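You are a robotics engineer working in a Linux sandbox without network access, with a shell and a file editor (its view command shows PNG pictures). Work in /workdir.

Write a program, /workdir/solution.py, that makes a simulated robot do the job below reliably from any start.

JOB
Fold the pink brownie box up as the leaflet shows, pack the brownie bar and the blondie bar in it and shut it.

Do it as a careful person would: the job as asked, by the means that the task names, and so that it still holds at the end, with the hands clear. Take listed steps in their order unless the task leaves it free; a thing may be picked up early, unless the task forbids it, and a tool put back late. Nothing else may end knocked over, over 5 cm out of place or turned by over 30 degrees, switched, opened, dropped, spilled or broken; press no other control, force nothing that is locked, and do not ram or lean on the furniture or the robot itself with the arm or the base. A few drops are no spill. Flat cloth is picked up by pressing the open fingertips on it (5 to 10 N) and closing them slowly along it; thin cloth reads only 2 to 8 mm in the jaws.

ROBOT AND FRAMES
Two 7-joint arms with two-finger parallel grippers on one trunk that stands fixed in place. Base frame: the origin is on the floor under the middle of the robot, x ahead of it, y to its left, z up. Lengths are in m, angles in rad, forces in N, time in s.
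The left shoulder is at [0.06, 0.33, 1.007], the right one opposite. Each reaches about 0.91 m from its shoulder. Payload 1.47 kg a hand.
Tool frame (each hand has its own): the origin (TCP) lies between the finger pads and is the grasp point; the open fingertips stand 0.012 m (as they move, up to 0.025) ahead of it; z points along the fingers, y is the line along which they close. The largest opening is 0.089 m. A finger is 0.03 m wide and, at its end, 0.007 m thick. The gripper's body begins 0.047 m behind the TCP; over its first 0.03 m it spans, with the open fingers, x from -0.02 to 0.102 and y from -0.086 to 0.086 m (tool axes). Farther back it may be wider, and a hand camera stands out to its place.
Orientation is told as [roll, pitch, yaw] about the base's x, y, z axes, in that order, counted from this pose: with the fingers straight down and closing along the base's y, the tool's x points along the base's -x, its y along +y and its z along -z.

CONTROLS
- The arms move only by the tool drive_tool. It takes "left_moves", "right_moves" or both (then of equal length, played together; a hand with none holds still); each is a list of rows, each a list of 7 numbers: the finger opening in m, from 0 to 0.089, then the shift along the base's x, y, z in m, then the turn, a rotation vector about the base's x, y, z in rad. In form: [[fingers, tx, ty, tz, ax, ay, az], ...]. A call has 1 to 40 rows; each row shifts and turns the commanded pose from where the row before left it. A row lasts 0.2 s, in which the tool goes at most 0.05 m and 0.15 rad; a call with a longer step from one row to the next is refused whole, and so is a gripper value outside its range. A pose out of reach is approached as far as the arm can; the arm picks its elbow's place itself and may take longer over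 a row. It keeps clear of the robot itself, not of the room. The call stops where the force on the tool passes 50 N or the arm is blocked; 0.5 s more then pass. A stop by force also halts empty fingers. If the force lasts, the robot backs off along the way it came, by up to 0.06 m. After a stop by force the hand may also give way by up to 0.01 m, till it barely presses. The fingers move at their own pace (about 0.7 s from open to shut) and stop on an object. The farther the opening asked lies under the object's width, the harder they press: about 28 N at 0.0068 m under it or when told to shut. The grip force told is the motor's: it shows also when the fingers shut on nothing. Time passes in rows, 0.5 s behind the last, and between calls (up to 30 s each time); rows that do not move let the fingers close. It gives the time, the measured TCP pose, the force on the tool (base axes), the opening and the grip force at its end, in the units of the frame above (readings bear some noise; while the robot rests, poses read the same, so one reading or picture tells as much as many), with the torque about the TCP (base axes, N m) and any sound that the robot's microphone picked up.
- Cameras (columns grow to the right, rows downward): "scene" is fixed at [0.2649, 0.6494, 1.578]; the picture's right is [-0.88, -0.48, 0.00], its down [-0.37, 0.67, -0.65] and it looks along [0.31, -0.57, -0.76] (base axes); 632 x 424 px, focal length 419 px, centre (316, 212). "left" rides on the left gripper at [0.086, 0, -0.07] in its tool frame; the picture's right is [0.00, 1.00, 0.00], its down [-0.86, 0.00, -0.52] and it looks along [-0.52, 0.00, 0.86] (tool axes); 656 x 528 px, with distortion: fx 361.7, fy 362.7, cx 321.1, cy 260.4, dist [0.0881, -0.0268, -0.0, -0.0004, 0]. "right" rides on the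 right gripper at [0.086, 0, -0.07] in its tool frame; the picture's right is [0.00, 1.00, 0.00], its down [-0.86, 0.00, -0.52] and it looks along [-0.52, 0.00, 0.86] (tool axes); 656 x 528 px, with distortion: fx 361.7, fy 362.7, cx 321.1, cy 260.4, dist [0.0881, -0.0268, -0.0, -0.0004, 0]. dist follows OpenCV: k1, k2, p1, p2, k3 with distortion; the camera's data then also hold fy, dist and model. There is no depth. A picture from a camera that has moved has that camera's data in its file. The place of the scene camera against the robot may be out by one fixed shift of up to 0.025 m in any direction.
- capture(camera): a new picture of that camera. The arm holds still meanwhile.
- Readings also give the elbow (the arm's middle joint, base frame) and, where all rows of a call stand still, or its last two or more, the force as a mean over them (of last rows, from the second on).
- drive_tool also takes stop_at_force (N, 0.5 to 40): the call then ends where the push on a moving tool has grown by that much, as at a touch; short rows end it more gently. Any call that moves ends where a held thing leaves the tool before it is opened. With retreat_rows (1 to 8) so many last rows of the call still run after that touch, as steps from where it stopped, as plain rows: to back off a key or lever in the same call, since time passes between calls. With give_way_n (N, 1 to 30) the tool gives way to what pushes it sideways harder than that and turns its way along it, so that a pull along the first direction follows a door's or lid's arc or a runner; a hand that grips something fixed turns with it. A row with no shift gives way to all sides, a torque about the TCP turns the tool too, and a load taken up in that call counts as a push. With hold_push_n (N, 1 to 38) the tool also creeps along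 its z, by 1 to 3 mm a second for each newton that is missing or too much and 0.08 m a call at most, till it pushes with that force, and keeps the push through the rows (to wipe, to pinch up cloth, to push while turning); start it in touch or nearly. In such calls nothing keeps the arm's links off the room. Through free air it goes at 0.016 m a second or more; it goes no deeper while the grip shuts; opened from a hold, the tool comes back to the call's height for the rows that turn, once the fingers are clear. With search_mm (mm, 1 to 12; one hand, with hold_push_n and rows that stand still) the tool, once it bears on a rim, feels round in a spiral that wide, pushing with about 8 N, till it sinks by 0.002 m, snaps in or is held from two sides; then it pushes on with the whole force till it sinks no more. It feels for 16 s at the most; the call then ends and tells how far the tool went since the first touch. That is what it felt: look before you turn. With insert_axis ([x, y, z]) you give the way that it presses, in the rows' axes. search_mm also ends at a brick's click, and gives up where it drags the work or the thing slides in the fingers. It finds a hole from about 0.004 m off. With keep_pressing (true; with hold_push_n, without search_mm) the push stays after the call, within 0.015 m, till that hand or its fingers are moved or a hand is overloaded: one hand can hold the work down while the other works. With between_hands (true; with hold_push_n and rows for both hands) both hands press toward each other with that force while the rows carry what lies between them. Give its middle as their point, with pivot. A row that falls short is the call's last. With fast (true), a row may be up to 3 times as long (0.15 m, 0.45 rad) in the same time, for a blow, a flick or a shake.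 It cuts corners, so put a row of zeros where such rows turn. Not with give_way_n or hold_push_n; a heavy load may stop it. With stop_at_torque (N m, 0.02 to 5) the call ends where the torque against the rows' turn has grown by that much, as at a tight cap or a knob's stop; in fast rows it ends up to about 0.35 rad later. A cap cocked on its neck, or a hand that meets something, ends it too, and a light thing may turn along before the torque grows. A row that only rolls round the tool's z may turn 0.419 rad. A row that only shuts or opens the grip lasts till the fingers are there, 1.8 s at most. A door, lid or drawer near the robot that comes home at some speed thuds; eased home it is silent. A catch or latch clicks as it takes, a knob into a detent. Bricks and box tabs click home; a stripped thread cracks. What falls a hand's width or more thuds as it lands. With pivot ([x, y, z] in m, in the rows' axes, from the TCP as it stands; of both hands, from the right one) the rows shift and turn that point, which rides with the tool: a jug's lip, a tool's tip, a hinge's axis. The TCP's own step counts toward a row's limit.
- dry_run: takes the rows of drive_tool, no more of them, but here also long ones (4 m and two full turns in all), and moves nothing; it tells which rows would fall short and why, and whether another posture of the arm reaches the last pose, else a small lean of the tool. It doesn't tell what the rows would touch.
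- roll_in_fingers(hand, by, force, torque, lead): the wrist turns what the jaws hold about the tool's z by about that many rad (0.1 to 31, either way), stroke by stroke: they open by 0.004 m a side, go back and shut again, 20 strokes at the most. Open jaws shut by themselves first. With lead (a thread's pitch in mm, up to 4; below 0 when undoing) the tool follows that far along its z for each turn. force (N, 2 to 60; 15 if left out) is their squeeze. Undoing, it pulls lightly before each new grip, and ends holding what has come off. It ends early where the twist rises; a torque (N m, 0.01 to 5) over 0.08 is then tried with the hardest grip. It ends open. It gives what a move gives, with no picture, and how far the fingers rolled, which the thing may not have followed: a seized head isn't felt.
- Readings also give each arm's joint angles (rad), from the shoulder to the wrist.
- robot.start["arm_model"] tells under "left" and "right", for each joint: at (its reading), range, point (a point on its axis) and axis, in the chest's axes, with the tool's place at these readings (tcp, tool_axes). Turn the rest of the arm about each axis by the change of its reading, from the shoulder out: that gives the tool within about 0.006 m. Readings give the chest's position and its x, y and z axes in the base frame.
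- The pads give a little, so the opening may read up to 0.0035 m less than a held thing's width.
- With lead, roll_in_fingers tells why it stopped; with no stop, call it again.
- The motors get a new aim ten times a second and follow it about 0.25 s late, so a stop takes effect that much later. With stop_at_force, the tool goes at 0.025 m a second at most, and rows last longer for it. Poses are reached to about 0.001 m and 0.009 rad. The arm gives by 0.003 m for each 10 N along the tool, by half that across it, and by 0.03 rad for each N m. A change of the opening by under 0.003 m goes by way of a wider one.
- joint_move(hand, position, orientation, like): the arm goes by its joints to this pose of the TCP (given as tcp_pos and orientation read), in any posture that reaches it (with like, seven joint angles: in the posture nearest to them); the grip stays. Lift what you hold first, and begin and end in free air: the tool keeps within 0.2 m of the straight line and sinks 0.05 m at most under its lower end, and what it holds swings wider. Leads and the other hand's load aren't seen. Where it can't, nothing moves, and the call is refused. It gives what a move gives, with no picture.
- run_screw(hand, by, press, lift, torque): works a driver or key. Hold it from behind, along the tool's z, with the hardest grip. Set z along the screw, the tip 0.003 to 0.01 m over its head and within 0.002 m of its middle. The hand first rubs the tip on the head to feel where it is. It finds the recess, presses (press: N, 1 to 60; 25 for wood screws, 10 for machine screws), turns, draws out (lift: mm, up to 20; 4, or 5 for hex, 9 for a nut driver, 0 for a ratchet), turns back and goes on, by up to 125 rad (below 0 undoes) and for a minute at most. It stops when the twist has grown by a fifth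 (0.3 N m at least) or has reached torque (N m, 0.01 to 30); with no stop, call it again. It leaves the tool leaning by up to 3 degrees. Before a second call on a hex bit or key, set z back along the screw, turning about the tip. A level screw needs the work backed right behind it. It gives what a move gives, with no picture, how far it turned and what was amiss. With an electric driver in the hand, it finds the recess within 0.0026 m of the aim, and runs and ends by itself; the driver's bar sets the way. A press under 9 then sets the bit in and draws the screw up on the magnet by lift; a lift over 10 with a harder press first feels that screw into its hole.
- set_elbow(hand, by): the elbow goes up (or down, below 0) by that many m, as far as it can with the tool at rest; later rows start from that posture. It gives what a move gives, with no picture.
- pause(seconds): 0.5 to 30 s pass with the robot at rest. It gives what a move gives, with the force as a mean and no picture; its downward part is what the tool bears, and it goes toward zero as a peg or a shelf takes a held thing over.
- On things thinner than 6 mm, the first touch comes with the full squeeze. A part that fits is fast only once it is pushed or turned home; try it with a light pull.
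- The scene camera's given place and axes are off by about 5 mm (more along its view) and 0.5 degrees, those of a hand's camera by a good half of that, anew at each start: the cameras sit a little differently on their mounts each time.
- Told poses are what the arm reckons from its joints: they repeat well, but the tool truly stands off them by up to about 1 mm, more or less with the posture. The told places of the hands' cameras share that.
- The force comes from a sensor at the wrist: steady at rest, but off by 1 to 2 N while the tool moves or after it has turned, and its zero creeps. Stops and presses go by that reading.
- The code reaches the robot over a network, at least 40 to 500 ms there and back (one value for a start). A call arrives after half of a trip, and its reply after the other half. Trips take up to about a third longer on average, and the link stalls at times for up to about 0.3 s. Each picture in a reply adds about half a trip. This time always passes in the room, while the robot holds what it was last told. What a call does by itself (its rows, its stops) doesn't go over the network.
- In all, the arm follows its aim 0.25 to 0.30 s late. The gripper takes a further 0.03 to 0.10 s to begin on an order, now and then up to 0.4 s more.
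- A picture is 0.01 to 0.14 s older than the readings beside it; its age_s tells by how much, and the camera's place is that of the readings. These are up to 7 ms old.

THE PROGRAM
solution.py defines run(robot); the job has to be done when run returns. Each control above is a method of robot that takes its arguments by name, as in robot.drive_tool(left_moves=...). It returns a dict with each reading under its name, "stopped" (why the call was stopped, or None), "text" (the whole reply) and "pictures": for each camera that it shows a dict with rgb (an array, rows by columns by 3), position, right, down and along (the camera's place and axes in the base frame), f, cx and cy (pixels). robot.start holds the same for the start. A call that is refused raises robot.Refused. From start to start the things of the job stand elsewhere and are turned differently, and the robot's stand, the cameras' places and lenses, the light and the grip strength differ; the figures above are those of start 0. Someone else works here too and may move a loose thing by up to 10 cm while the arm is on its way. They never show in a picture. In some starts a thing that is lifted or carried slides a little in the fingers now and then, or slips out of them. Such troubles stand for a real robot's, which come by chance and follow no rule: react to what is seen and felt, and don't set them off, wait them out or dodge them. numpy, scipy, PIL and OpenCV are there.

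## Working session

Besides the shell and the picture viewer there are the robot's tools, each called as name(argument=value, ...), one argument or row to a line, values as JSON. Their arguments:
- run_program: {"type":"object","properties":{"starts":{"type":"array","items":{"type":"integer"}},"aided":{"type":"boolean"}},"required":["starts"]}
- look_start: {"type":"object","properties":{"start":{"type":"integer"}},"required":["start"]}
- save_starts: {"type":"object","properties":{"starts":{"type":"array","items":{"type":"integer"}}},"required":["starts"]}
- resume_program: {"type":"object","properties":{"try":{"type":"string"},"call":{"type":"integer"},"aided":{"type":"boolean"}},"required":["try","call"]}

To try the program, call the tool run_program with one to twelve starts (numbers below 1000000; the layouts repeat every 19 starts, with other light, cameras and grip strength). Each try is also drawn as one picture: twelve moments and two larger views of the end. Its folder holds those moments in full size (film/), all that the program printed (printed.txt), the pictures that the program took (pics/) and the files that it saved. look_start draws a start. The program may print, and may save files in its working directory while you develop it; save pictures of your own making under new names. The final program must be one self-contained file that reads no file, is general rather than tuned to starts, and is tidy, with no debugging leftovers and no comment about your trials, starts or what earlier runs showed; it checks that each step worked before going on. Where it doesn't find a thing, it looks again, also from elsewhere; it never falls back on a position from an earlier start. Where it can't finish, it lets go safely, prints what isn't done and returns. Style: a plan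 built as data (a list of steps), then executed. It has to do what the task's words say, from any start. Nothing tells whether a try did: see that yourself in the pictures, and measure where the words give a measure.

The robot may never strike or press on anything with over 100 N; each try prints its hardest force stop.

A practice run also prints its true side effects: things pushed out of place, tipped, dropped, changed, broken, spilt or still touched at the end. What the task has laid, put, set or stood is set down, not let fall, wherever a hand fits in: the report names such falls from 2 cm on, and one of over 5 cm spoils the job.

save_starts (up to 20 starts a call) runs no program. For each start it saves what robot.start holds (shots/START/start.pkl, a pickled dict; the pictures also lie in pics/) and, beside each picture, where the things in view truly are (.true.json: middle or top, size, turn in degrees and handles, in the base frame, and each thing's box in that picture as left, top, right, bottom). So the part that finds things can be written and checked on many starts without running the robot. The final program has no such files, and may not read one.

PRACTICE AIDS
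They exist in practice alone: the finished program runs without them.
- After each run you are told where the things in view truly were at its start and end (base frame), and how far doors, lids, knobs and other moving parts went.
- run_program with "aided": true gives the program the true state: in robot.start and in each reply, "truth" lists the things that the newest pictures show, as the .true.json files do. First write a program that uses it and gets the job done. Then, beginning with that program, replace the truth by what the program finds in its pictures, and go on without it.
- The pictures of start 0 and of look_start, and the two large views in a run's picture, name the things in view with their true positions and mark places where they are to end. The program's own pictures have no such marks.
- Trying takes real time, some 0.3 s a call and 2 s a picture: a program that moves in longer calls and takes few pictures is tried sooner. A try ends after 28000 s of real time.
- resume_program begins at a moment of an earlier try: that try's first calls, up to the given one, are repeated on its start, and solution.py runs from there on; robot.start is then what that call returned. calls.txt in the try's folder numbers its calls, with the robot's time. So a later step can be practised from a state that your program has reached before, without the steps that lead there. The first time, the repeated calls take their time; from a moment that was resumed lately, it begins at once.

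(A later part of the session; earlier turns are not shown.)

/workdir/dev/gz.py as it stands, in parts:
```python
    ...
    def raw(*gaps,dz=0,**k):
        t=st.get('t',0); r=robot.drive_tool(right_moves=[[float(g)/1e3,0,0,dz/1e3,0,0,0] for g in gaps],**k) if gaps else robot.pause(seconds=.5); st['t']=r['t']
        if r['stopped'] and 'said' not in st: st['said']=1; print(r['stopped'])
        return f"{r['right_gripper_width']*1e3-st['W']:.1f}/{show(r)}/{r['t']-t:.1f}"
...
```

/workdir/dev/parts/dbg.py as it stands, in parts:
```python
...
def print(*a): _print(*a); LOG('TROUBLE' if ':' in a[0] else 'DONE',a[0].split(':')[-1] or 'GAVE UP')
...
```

```bash
cd /workdir/runs; sed -n '/STEP 3/,/TROUBLE/p' 078_start74/log.txt | cut -c1-140; grep -B7 -A1 'passed its limit' 078_start68/log.txt 078_start85/log.txt -h | cut -c1-170
```

```text
STEP 3 fold the far side up
97 #45 fold_side l[117.8 22.8 69.3]g30 F[1 1 0] rF[2 1 24]
99 #46 hold r[-35.9 -21.9 25]g0 F[-0 1 0]
  SEE at[489.2 160.7 783.9]-9.0 {}  [(242, 242), (242, 242)]
102 #49 hold r[-36.3 -21.8 3.2]g0 F[-2 -1 25]
103 #50 pry l[117.5 22.5 8.1]g30 F[1 0 0] rF[-1 -1 26]
108 #51 stroke l[86.6 23.6 41]g32 F[12 2 10] r[-37.2 -21.7 3.2]g0 F[-8 1 24]
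110 #52 stroke l[116.3 22.4 23.6]g30 F[0 1 0] r[-37.1 -21.8 3]g0 F[-2 -1 25]
  SEE at[488.1 161.6 783.9]-8.4 {'far side': 24}  [(192, 192), (192, 192)]
123 #56 stroke l[36.1 21.7 29.5]g31 F[4 -0 4] r[-36 -22 3]g0 F[-4 0 25]
126 #57 crease l[89 21.8 74.8]g30 F[0 0 0] rF[-4 0 25]
  SEE at[487.9 161.4 783.9]-8.4 {'far side': 78}  [(186, 190), (186, 190), (187, 191), (187, 191)]
STEP 4 turn the far back ear in
132 #60 fold_ear l[111 122.9 69.5]g0 F[0 1 0] rF[-4 0 25]
134 #61 hold r[-0.3 -35.9 24.8]g0 F[-0 1 0]
  SEE at[488.3 161.  783.9]-8.3 {}  [(180, 186), (185, 190)]
136 #64 hold r[-0.3 -35.8 3.3]g0 F[-0 0 14]
144 #65 fold_ear l[53.4 50.7 15.4]g0 F[-0 1 1] rF[0 0 14]
146 #66 fold_ear l[52.5 101.9 70.4]g0 F[1 1 0] rF[1 0 13]
  SEE at[488.9 161.4 783.9]-8.2 {'far back ear': 91}  [(182, 182), (182, 182), (190, 195), (190, 195)]
STEP 5 turn the near back ear in
150 #69 fold_ear l[-110.2 123 69.4]g0 F[1 1 1] rF[0 0 14]
158 #70 fold_ear l[-52.6 50.7 15.7]g0 F[1 1 0] rF[-0 0 13]
160 #71 fold_ear l[-51.9 102.2 70.3]g0 F[1 0 0] rF[0 1 13]
  SEE at[486.4 161.3 783.9]-8.8 {'near back ear': 90}  [(109, 110), (109, 110), (109, 110), (109, 110)]
STEP 6 turn the far front ear in
164 #74 fold_ear r[109.4 -123.4 69.7]g0 F[-1 1 0]
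168 #75 hold l[0.3 35 69.3]g0 F[0 0 0]
  SEE at[487.8 161.  783.9]-8.3 {}  [(196, 198), (196, 198)]
171 #78 hold l[0.8 34.6 5.5]g0 F[-3 -1 27]
179 #79 fold_ear r[52 -52 15.7]g0 F[-0 1 0] lF[-3 2 26]
181 #80 fold_ear r[51 -102.6 71.1]g0 F[-0 1 -0] lF[-2 2 25]
  SEE at[490.6 161.9 783.9]-11.4 {'far front ear': -6}  [(74, 88), (74, 88), (74, 89), (74, 89)]
185 #83 rise l[-3.9 34.1 109.4]g0 F[1 0 0] r[55.1 -100.8 109.4]g0 F[0 1 0]
187 #84 park r[-20.5 -131 170]g60 F[-0 1 -0]
189 #85 park l[1.1 169.9 224.9]g60 F[0 0 0]
  SEE at[485.8 163.4 783.9]-10.3 {'far front ear': -6}  [(284, 341), (284, 341), (282, 342), (282, 342), (282, 340), (282, 340), (283, 342),
TROUBLE  the far front ear has not stayed folded
245 #119 roll_inner_wall r[1.3 -59.4 48.7]g58 F[1 -1 7] lF[0 1 1]
248 #120 roll_inner_wall l[-0.4 35 5.9]g0 F[-1 1 9]
250 #121 roll_inner_wall r[1.3 -59.9 27.9]g45 F[2 -0 9] lF[-1 1 10]
254 #122 roll_inner_wall r[1.5 -65.3 21]g34 F[1 -0 10] lF[-1 1 9]
256 #123 seat_tabs r[1.3 -63.6 21.1]g42 F[2 1 9] lF[-2 3 8]
257 #124 seat_tabs r[1.1 -64.8 19.2]g42 F[-0 -1 14] lF[-1 2 8]
258 #125 seat_tabs r[1.6 -64.3 19.7]g38 F[3 7 12] lF[-2 2 9]
259 #126 seat_tabs r[1.2 -63.1 21.1]g34 F[0 -0 2] stopped in row 2 (left hand): the force on the tool passed its limit at 50 N (the readings are from after the stop); the
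TROUBLE  the force on the tool passed its limit at 50 N (the readings are from after the stop); the commanded pose is now the measured one
260 #127 let_go l[-0.3 34.5 6.5]g0 F[-1 1 -2]
--
  BAR brownie True [354.8 -58.2 800.2] -77 None
  BAR blondie True [442.4 -37.3 800.2] -77 None
  SURVEY at[369.  223.2 784.2]10.9 edge 251 leaflet 693 [ 1.5 -0.4 -4.9 -0.3  0.  -0.1] [ 0.9  1.3 -2.4 -0.1  0.4 -0.1]
STEP 1 slide the blank to where both hands reach it
44 #20 drag l[-0.1 154.9 30.2]g0 F[-0 -2 0] r[-0.4 -104.2 30.7]g0 F[1 1 -1]
  SEE at[370.1 223.4 784.2]10.9 {}  [(157, 159), (157, 159)]
46 #23 drag l[-0.6 154.9 1.9]g0 F[-2 -4 11] r[0.2 -104.9 2.5]g0 F[-0 0 10]
50 #24 drag l[179.6 149.7 2.3]g0 F[-2 -2 3] r[90.5 -95 3]g0 F[1 -0 1] stopped in row 19 (left hand): the force on the tool passed its limit at 50 N (the readings are from
TROUBLE  the force on the tool passed its limit at 50 N (the readings are from after the stop); the commanded pose is now the measured one
51 #25 let_go l[179 148.5 2.7]g0 F[-1 -3 0]
```

```bash
cd /workdir/dev; cat gz.py - > ../solution.py <<'EOF'
def g(d):
    def f(raw,W):
        raw(min(88.9,W+d)); return raw(*[W-8.5]*6).rsplit('/',1)[0]
    return f
PATTERNS=[('from42',16,dict(z=1),g(42)),('from24',32,dict(z=1),g(24)),('from42',16,dict(z=1),g(42)),('from12',16,dict(z=1),g(12))]
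EOF
```

```text
(no output)
```

resume_program(
  try="062_start59",
  call=213,
)

```text
start 59: the program ran to its end; ended at 968 s after 341 calls; force stops 0; side effects: bake brownie broken; picture: runs/079_start59/film.png
truly, at the start (base frame, m): pink brownie box middle [0.529, 0.132, 0.785], turned -9.0 degrees; brownie bar middle [0.595, -0.222, 0.8], turned -74.0 degrees; pink brownie box inside top [0.529, 0.134, 0.787], turned -9.0 degrees; blondie bar middle [0.681, -0.198, 0.8], turned -74.0 degrees; pink brownie box left front ear middle [0.414, 0.041, 0.785], turned to -0.0 degrees (shut 90.0, open 0.0); pink brownie box left side middle [0.429, 0.147, 0.785], turned to -0.0 degrees (shut 90.0, open 0.0); pink brownie box front wall middle [0.513, 0.028, 0.785], turned to -0.0 degrees (shut 90.0, open 0.0); pink brownie box wall top middle [0.509, 0.001, 0.785], turned to -0.0 degrees (shut 90.0, open 0.0); pink brownie box left back ear middle [0.445, 0.251, 0.785], turned to 0.0 degrees (shut 90.0, open 0.0); pink brownie box inner wall middle [0.505, -0.026, 0.785], turned to 0.0 degrees (shut 90.0, open 0.0); pink brownie box back wall middle [0.545, 0.237, 0.785], turned to -0.0 degrees (shut 90.0, open 0.0); pink brownie box right front ear middle [0.612, 0.011, 0.785], turned to -0.0 degrees (shut 90.0, open 0.0); pink brownie box right side middle [0.629, 0.117, 0.785], turned to -0.0 degrees (shut 90.0, open 0.0); pink brownie box left lid wing middle [0.471, 0.353, 0.785], turned to 0.0 degrees (shut 90.0, open 0.0); pink brownie box right back ear middle [0.644, 0.221, 0.785], turned to 0.0 degrees (shut 90.0, open 0.0)
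truly, at the end (base frame, m): pink brownie box middle [0.492, 0.103, 0.785], turned -2.0 degrees; brownie bar middle [0.596, -0.221, 0.8], turned -75.0 degrees; pink brownie box inside top [0.492, 0.104, 0.787], turned -2.0 degrees; blondie bar middle [0.681, -0.198, 0.8], turned -74.0 degrees; serving slab middle [0.638, -0.21, 0.787], turned -74.0 degrees; pink brownie box lid flap middle [0.498, 0.309, 0.943], turned to 90.5 degrees (shut 90.0, open 0.0); pink brownie box lid middle [0.497, 0.272, 0.873], turned to 6.5 degrees (shut 90.0, open 0.0); pink brownie box right lid wing middle [0.582, 0.262, 0.884], turned to 44.1 degrees (shut 90.0, open 0.0); pink brownie box left lid wing middle [0.413, 0.266, 0.885], turned to 50.9 degrees (shut 90.0, open 0.0); pink brownie box right front ear middle [0.537, 0.023, 0.81], turned to 89.6 degrees (shut 90.0, open 0.0); pink brownie box front wall middle [0.489, 0.021, 0.809], turned to 89.4 degrees (shut 90.0, open 0.0); pink brownie box wall top middle [0.489, 0.024, 0.833], turned to 88.2 degrees (shut 90.0, open 0.0); pink brownie box back wall middle [0.495, 0.202, 0.801], turned to 41.2 degrees (shut 90.0, open 0.0); pink brownie box inner wall middle [0.49, 0.028, 0.81], turned to 91.0 degrees (shut 90.0, open 0.0); pink brownie box right back ear middle [0.544, 0.178, 0.809], turned to 92.8 degrees (shut 90.0, open 0.0); pink brownie box left front ear middle [0.442, 0.026, 0.81], turned to 89.6 degrees (shut 90.0, open 0.0)
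truly, parts that move: pink brownie box left front ear turns from 90 (shut) to 0 (open) degrees: -0 at the start, -0 to 89.6 on the way, 89.6 at the end; pink brownie box left side turns from 90 (shut) to 0 (open) degrees: -0 at the start, -0 to -0 on the way, -0 at the end; pink brownie box front wall turns from 90 (shut) to 0 (open) degrees: -0 at the start, -0 to 89.4 on the way, 89.4 at the end; pink brownie box wall top turns from 90 (shut) to 0 (open) degrees: -0 at the start, -0 to 88.2 on the way, 88.2 at the end; pink brownie box left back ear turns from 90 (shut) to 0 (open) degrees: 0 at the start, 0 to 0 on the way, 0 at the end; pink brownie box inner wall turns from 90 (shut) to 0 (open) degrees: 0 at the start, 0 to 91 on the way, 91 at the end; pink brownie box back wall turns from 90 (shut) to 0 (open) degrees: -0 at the start, -0 to 41.2 on the way, 41.2 at the end; pink brownie box right front ear turns from 90 (shut) to 0 (open) degrees: -0 at the start, -0 to 89.6 on the way, 89.6 at the end
stopped in row 5 (right hand): the held thing left the tool; the commanded pose is now the measured one
from42 32.6 -8.2/1S5 -9.7/2 -8.6/2 -7.8/2S6 [-5.2] -6.5/1S6 -8.0/2 -9.2/3 -8.4/2 [-4.4] -7.0/6 -7.0/7 -6.3/6S6 -7.8/3 [-4.0] -6.6/8 -6.6/9 -6.2/8 -6.2/8 [0.3]
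from24 32.5 -6.5/7 -6.9/8 -6.5/7 -6.5/7 [0.0] -6.5/7 -6.9/8 -6.5/8 -6.9/9 [0.1] -6.6/6 -6.6/7 -6.6/6 -6.6/7 [-0.4] -6.2/7 -6.6/9 -6.6/8 -6.6/9 [0.3] -6.9/8 -6.9/8 -6.5/7 -6.5/7 [-0.3] -6.6/8 -6.6/9 -6.6/9 -6.2/8 [0.6] -6.8/7 -6.8/8 -6.8/7 -6.8/7 [-0.5] -6.7/8 -6.3/7 -6.3/8 -6.7/8 [0.1]
from42 32.7 -6.4/7 -6.4/8 -6.4/8 -6.8/8 [0.3] -6.7/7 -6.3/7 -6.7/7 -6.7/7 [-0.7] -6.0/8 -6.4/9 -6.4/9 -6.0/8 [0.6] -6.6/7 -7.0/8 -6.6/7 -6.6/7 [-0.1]
from12 32.5 -6.6/7 -7.0/9 -6.6/7 -6.6/7 [-0.4] -6.2/7 -6.6/8 -6.6/9 -6.2/8 [0.3] -6.5/8 -6.5/7 -6.5/7 -6.5/7 [0.3] -6.7/6 -6.3/7 -6.7/6 -6.7/7 [-0.3]
```

```bash
cd /workdir/dev; cat gz.py - > ../solution.py <<'EOF'
def g(d,n=6):
    def f(raw,W):
        raw(min(88.9,46+d)); return raw(*[34]*n).rsplit('/',1)[0]
    return f
PATTERNS=[('from24',12,dict(z=1),g(24)),('from4',8,dict(z=1),g(4)),('long',4,dict(z=1),g(24,40))]
EOF
```

```text
(no output)
```

resume_program(
  try="062_start59",
  call=213,
)

```text
start 59: the program ran to its end; ended at 604 s after 103 calls; force stops 0; side effects: bake brownie broken; picture: runs/080_start59/film.png
truly, at the start (base frame, m): pink brownie box middle [0.529, 0.132, 0.785], turned -9.0 degrees; brownie bar middle [0.595, -0.222, 0.8], turned -74.0 degrees; pink brownie box inside top [0.529, 0.134, 0.787], turned -9.0 degrees; blondie bar middle [0.681, -0.198, 0.8], turned -74.0 degrees; pink brownie box left front ear middle [0.414, 0.041, 0.785], turned to -0.0 degrees (shut 90.0, open 0.0); pink brownie box left side middle [0.429, 0.147, 0.785], turned to -0.0 degrees (shut 90.0, open 0.0); pink brownie box front wall middle [0.513, 0.028, 0.785], turned to -0.0 degrees (shut 90.0, open 0.0); pink brownie box wall top middle [0.509, 0.001, 0.785], turned to -0.0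 degrees (shut 90.0, open 0.0); pink brownie box left back ear middle [0.445, 0.251, 0.785], turned to 0.0 degrees (shut 90.0, open 0.0); pink brownie box inner wall middle [0.505, -0.026, 0.785], turned to 0.0 degrees (shut 90.0, open 0.0); pink brownie box back wall middle [0.545, 0.237, 0.785], turned to -0.0 degrees (shut 90.0, open 0.0); pink brownie box right front ear middle [0.612, 0.011, 0.785], turned to -0.0 degrees (shut 90.0, open 0.0); pink brownie box right side middle [0.629, 0.117, 0.785], turned to -0.0 degrees (shut 90.0, open 0.0); pink brownie box left lid wing middle [0.471, 0.353, 0.785], turned to 0.0 degrees (shut 90.0, open 0.0); pink brownie box right back ear middle [0.644, 0.221, 0.785], turned to 0.0 degrees (shut 90.0, open 0.0)
truly, at the end (base frame, m): pink brownie box middle [0.492, 0.103, 0.785], turned -2.0 degrees; brownie bar middle [0.595, -0.223, 0.8], turned -74.0 degrees; pink brownie box inside top [0.492, 0.104, 0.787], turned -2.0 degrees; blondie bar middle [0.681, -0.198, 0.8], turned -74.0 degrees; serving slab middle [0.638, -0.21, 0.787], turned -74.0 degrees; pink brownie box lid flap middle [0.498, 0.309, 0.943], turned to 90.5 degrees (shut 90.0, open 0.0); pink brownie box lid middle [0.497, 0.272, 0.873], turned to 6.5 degrees (shut 90.0, open 0.0); pink brownie box right lid wing middle [0.582, 0.262, 0.884], turned to 44.1 degrees (shut 90.0, open 0.0); pink brownie box left lid wing middle [0.413, 0.266, 0.885], turned to 50.9 degrees (shut 90.0, open 0.0); pink brownie box right front ear middle [0.537, 0.023, 0.81], turned to 89.6 degrees (shut 90.0, open 0.0); pink brownie box front wall middle [0.489, 0.021, 0.809], turned to 89.4 degrees (shut 90.0, open 0.0); pink brownie box wall top middle [0.489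, 0.024, 0.833], turned to 88.2 degrees (shut 90.0, open 0.0); pink brownie box inner wall middle [0.49, 0.028, 0.81], turned to 91.0 degrees (shut 90.0, open 0.0); pink brownie box back wall middle [0.495, 0.202, 0.801], turned to 41.2 degrees (shut 90.0, open 0.0); pink brownie box right back ear middle [0.544, 0.178, 0.809], turned to 92.8 degrees (shut 90.0, open 0.0); pink brownie box left front ear middle [0.442, 0.026, 0.81], turned to 89.6 degrees (shut 90.0, open 0.0)
truly, parts that move: pink brownie box left front ear turns from 90 (shut) to 0 (open) degrees: -0 at the start, -0 to 89.6 on the way, 89.6 at the end; pink brownie box left side turns from 90 (shut) to 0 (open) degrees: -0 at the start, -0 to -0 on the way, -0 at the end; pink brownie box front wall turns from 90 (shut) to 0 (open) degrees: -0 at the start, -0 to 89.4 on the way, 89.4 at the end; pink brownie box wall top turns from 90 (shut) to 0 (open) degrees: -0 at the start, -0 to 88.2 on the way, 88.2 at the end; pink brownie box left back ear turns from 90 (shut) to 0 (open) degrees: 0 at the start, 0 to 0 on the way, 0 at the end; pink brownie box inner wall turns from 90 (shut) to 0 (open) degrees: 0 at the start, 0 to 91 on the way, 91 at the end; pink brownie box back wall turns from 90 (shut) to 0 (open) degrees: -0 at the start, -0 to 41.2 on the way, 41.2 at the end; pink brownie box right front ear turns from 90 (shut) to 0 (open) degrees: -0 at the start, -0 to 89.6 on the way, 89.6 at the end
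stopped in row 6 (right hand): the held thing left the tool; the commanded pose is now the measured one
from24 37.7 -10.9/7 -10.9/6 -11.7/2S6 -12.5/2 [-8.3] -3.4/1 -4.2/2 -4.2/2 -3.8/1 [-0.3] -3.9/3 -3.5/1 -4.3/2 -4.3/2 [0.3]
from4 37.3 -4.9/3 -3.0/2S5 -3.4/1 -4.6/2 [-0.2] -4.4/2 -4.0/2 -3.2/1 -4.4/2 [-0.1]
long 37.2 -3.8/2 -3.4/1 -3.0/1 -3.0/2S5 [-0.1]
```

```bash
cd /workdir/runs; python3 - <<'EOF'
import glob,numpy as np
array=list; inf=1e9
class Frame:
    def __init__(s,origin,yaw): pass
O=[]
for d in sorted(glob.glob('/workdir/runs/044*')+glob.glob('/workdir/runs/049*')+glob.glob('/workdir/runs/05[24]*')+glob.glob('/workdir/runs/078*')):
    R=[eval(l) for l in open(d+'/joints.txt')]
    F=np.median([x['right_gripper_force'] for x in R if x['cmd']['right'][3]==0 and x['right_gripper_width']<.001])
    off=[x['right_gripper_width']*1e3-x['cmd']['right'][3] for x in R if 20<x['cmd']['right'][3]<75 and x['right_gripper_force']<.4]
    B=[x for x in R if 35<x['cmd']['right'][3]<42 and x['tag'] in('carry','put_in','pack','pick_up','set_down')]
    if B: O.append((round(F,1),d[-11:],f"off{np.median(off):.1f} told{B[0]['cmd']['right'][3]}",' '.join(f"{x['right_gripper_width']*1e3:.1f}/{x['right_gripper_force']}" for x in B[:3]+B[-2:-1])))
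for o in sorted(O): print(*o)
EOF
```

```text
16.5 078_start85 off0.1 told41.5 42.3/1.1 42.3/1.2 42.3/1.9 44.1/6.1
17.7 /044_start3 off0.0 told38.0 39.5/3.2 39.5/3.5 39.5/3.8 43.2/13.6
18.6 /044_start8 off0.3 told38.0 39.1/4.0 39.1/3.9 39.1/3.1 43.3/13.4
19.2 054_start44 off-0.1 told38.0 43.5/11.4 43.5/11.6 43.5/11.0 43.5/11.6
19.4 052_start32 off0.0 told38.0 43.3/13.6 43.3/13.4 43.3/13.9 43.3/14.3
20.0 078_start73 off0.1 told41.5 41.5/1.4 41.5/1.6 41.5/2.1 43.7/9.9
20.5 /044_start2 off-0.4 told38.0 39.1/3.8 39.1/3.7 39.1/3.0 42.8/15.2
20.6 078_start69 off-0.4 told41.5 42.2/1.4 42.2/1.7 42.2/1.0 44.0/7.4
20.7 052_start31 off0.0 told38.0 43.2/14.1 43.2/14.9 43.2/14.9 43.2/14.6
20.8 078_start67 off-0.3 told41.5 41.6/1.5 41.6/1.8 41.6/1.8 44.0/6.8
21.0 054_start39 off0.1 told38.0 43.1/13.7 43.1/14.5 43.1/14.3 43.1/14.7
21.1 052_start26 off-0.1 told38.0 43.2/15.6 43.2/14.7 43.2/14.5 43.2/15.3
21.4 044_start11 off-0.1 told38.0 39.6/4.8 39.2/3.4 39.2/4.1 43.3/15.7
21.5 /044_start5 off0.0 told38.0 39.3/4.0 39.3/3.7 39.3/4.3 43.2/15.2
21.5 078_start75 off0.0 told41.5 41.7/1.2 41.7/2.0 41.7/1.5 44.0/6.3
21.6 /044_start4 off0.0 told38.0 39.3/4.2 39.3/3.7 39.3/3.6 43.2/13.8
21.7 078_start68 off-0.1 told41.5 42.1/1.4 42.1/1.5 42.1/1.8 43.6/8.7
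22.1 049_start15 off-0.0 told38.0 43.2/15.9 43.2/15.5 43.2/16.2 43.2/15.5
22.1 054_start46 off0.3 told38.0 43.2/16.0 43.2/16.3 43.2/15.7 43.2/15.8
22.1 078_start70 off0.0 told41.5 42.5/2.5 42.1/2.2 42.1/1.8 41.3/0.0
22.2 052_start35 off-0.1 told38.0 43.3/13.6 38.0/0.0 38.0/0.2 43.3/13.6
22.3 049_start10 off-0.1 told38.0 43.2/14.5 43.2/15.0 43.2/14.4 43.2/14.6
22.4 /044_start1 off-0.2 told38.0 36.0/21.1 38.8/2.2 38.8/3.0 43.2/16.1
22.4 049_start18 off-0.2 told38.0 42.8/17.2 42.8/17.1 42.8/17.1 42.8/16.6
22.4 052_start19 off-0.3 told38.0 43.2/16.5 43.2/15.8 43.2/15.9 43.2/15.6
22.4 052_start24 off0.0 told38.0 43.2/16.5 43.2/16.1 43.2/15.8 43.2/16.1
22.4 054_start42 off0.0 told38.0 43.3/14.2 43.3/14.2 43.3/13.4 43.3/13.7
22.4 078_start72 off0.4 told41.5 42.0/2.0 42.0/1.5 42.0/1.6 44.1/6.2
22.5 /049_start6 off0.0 told38.0 43.1/15.6 43.1/15.6 43.1/15.5 43.1/15.8
22.5 052_start36 off0.4 told38.0 42.8/14.5 42.8/14.9 42.8/15.2 42.8/14.8
22.5 054_start30 off0.1 told38.0 43.0/15.8 43.0/16.4 43.0/15.7 43.0/15.7
22.5 054_start40 off0.0 told38.0 43.2/14.8 43.2/14.2 43.2/14.6 43.2/14.9
22.5 054_start41 off-0.5 told38.0 43.2/13.4 43.2/13.3 43.2/13.9 43.2/13.7
22.6 052_start33 off-0.1 told38.0 43.2/15.8 43.2/16.9 43.2/16.9 43.2/16.5
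22.6 078_start71 off0.1 told41.5 41.8/1.5 41.8/1.1 41.8/1.6 44.0/7.8
22.7 054_start47 off-0.2 told38.0 43.2/15.7 43.2/16.3 43.2/16.0 43.2/16.1
22.7 054_start48 off0.0 told38.0 43.3/16.2 43.3/16.2 43.3/16.0 43.3/16.0
numpy/_core/fromnumeric.py:3860: RuntimeWarning: Mean of empty slice.
  return _methods._mean(a, axis=axis, dtype=dtype,
numpy/_core/_methods.py:144: RuntimeWarning: invalid value encountered in scalar divide
  ret = ret.dtype.type(ret / rcount)
```

```bash
cd /workdir/runs; python3 - 2>/dev/null <<'EOF'
import glob,numpy as np
array=list; inf=1e9
class Frame:
    def __init__(s,origin,yaw): pass
O=[]
for d in sorted(glob.glob('/workdir/runs/049*')+glob.glob('/workdir/runs/05[24]*')):
    R=[eval(l) for l in open(d+'/joints.txt')]
    F=np.median([x['right_gripper_force'] for x in R if x['cmd']['right'][3]==0 and x['right_gripper_width']<.001])
    I=[i for i,x in enumerate(R) if 25<x['cmd']['right'][3]<36 and x['tag'] in('carry','put_in','pack','pick_up','set_down')]
    if I: O.append((round(F,1),d[-2:],f"from{R[I[0]-1]['cmd']['right'][3]:.0f} told{R[I[0]]['cmd']['right'][3]}",' '.join(f"{R[i]['right_gripper_width']*1e3:.1f}/{R[i]['right_gripper_force']}"+'S'*bool(R[i]['stopped']) for i in I[:4])))
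for o in sorted(O): print(*o)
EOF
for r in 055 056 057 058 059 060; do for d in ${r}_*; do echo "== $d"; cut -c1-330 $d/printed.txt | head -7; done; done
```

```text
19.2 44 from70 told35.0 37.6/6.4 37.6/6.3 37.6/5.8 37.6/5.8
19.4 32 from70 told35.0 38.0/6.8 38.0/6.7 38.0/7.4 38.0/6.8
20.7 31 from70 told35.0 36.7/5.9 37.2/6.2 37.2/5.7 37.2/5.9
21.0 39 from70 told35.0 36.9/7.0 36.9/7.1 36.9/7.5 36.9/6.8
21.1 26 from70 told35.0 37.2/6.3 37.2/6.4 37.2/6.2 37.2/6.3
22.1 15 from70 told34.0 35.6/7.7 35.6/7.3 35.6/7.8 35.6/7.6
22.1 46 from70 told35.0 37.2/6.6 37.2/6.5 37.2/6.7 37.2/6.1
22.2 35 from70 told35.0 37.2/5.9 37.2/5.2 37.2/6.3 37.6/6.2
22.3 10 from70 told34.0 36.8/7.4 36.8/6.7 36.8/6.5 36.8/6.6
22.4 18 from70 told34.0 35.3/3.7 36.0/8.5 35.6/8.2 35.6/7.8
22.4 19 from70 told35.0 37.6/6.3 37.6/6.7 37.6/6.8 37.6/6.4
22.4 24 from70 told35.0 37.2/7.3 37.2/6.9 37.2/7.0 37.2/6.7
22.4 42 from70 told35.0 37.2/6.2 37.2/5.6 37.2/6.0 37.2/5.8
22.5 30 from70 told35.0 37.4/6.5 37.4/6.0 37.4/6.1 37.4/6.1
22.5 36 from70 told35.0 37.2/7.1 37.2/6.2 37.2/6.9 37.2/7.1
22.5 40 from70 told35.0 37.2/5.8 37.2/5.9 37.2/6.3 37.2/6.3
22.5 41 from70 told35.0 37.1/6.7 37.1/6.6 37.1/6.0 37.1/6.7
22.5 t6 from70 told34.0 36.5/6.8 36.5/7.1 36.5/6.8 36.5/7.6
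22.6 33 from70 told35.0 36.9/6.0 36.9/7.3 36.9/6.7 36.9/7.4
22.7 28 from70 told35.0 36.4/6.0 35.9/2.9
22.7 47 from70 told35.0 36.7/6.3 36.7/6.1 36.7/6.2 36.7/7.0
22.7 48 from70 told35.0 37.2/6.5 37.2/5.9 37.2/6.6 37.2/6.5
== 055_start46
done
== 056_start46
Traceback (most recent call last):
  File "solution.py", line 1441, in run
    a,b=job.bars.values(); grip=job.pick_up(a); job.relocate(b)
== 057_start46
52 439.9 51.6 0.1 None [] [('brownie bar', [0.514, -0.141, 0.8], [0.1, 0.046, 0.02])]
48 441.4 47.5 0.0 None [] [('brownie bar', [0.514, -0.141, 0.8], [0.1, 0.046, 0.02])]
44.9 442.6 45.1 0.6 None [] [('brownie bar', [0.513, -0.141, 0.8], [0.1, 0.046, 0.02])]
41.8 444.0 41.5 1.8 None [] [('brownie bar', [0.513, -0.141, 0.8], [0.1, 0.046, 0.02])]
41.8 445.2 41.5 1.5 None [] [('brownie bar', [0.513, -0.141, 0.8], [0.1, 0.046, 0.02])]
41.8 446.3 42.0 1.7 None [] [('brownie bar', [0.513, -0.141, 0.8], [0.1, 0.046, 0.02])]
50 447.5 49.7 0.1 None [] [('brownie bar', [0.513, -0.141, 0.8], [0.1, 0.046, 0.02])]
== 058_start46
70 [38, 38, 38, 38] 39.1/3.5(1.9s) 37.9/5.7(2.5s) 39.1/3.3(2.0s) 39.1/4.7(2.0s) 39.1/3.8(1.9s) 39.1/3.1(2.0s) 39.1/4.5(1.9s)
53 [38, 38, 38, 38] 39.1/3.7(1.8s) 39.6/3.1(1.8s) 39.1/4.0(2.3s) 39.6/4.0(1.8s) 39.6/3.0(1.8s)
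70 [35, 35, 35, 35] 37.2/6.6(2.0s) 37.2/6.9(2.0s) 37.2/6.7(1.9s) 37.2/6.4(2.0s) 37.2/7.0(2.5s) 37.7/5.7(2.0s)
53 [35, 35, 35, 35] 37.2/7.0(1.8s) 37.2/6.8(1.8s) 37.7/6.2(1.8s) 37.2/6.7(1.8s)
70 [48, 44.5, 41, 37.5] 39.1/3.9(2.8s)STOP 38.4/5.4(2.1s) 38.9/4.5(2.5s) 38.9/3.9(3.0s)STOP
70 [38, 38, 38, 38] 39.1/3.2(2.0s) 39.1/2.6(1.9s)
== 059_start46
step 38.4/3.2(3.1s)STOP6 38.4/3.3(1.1s) 38.4/3.7(1.2s)
step 37.7/3.3(2.1s) 37.7/3.8(1.2s) 37.7/3.5(1.1s)
step 37.7/3.4(2.2s) 37.7/3.5(1.1s) 37.7/4.1(1.2s)
step 37.7/3.9(2.2s) 37.7/4.1(1.2s) 37.7/4.1(1.2s)
step 37.7/4.0(2.2s) 37.7/3.9(1.2s) 37.7/3.7(1.2s)
step 37.9/3.2(2.4s) 37.9/3.6(1.1s) 37.9/3.6(1.2s)
step 37.7/3.4(2.3s) 37.9/3.6(1.1s) 37.9/3.5(1.3s)
== 060_start46
air 10 -0.3/0 -0.3/0 -0.3/0 -0.3/0 -0.3/0
air 20 -0.3/0 -0.3/0 -0.3/0 -0.3/0 -0.3/0
air 28 -0.3/0 -0.3/0 -0.3/0 -0.3/0 -0.3/0
air 34 -0.3/0 -0.3/0 -0.3/0 -0.3/0 -0.3/0
air 40 -0.3/0 -0.3/0 -0.3/0 -0.3/0 -0.3/0
air 46 0.4/0 -0.1/0 -0.1/0 0.4/0 0.4/0
air 52 -0.1/0 -0.3/0 -0.1/0 0.4/0 -0.1/0
```

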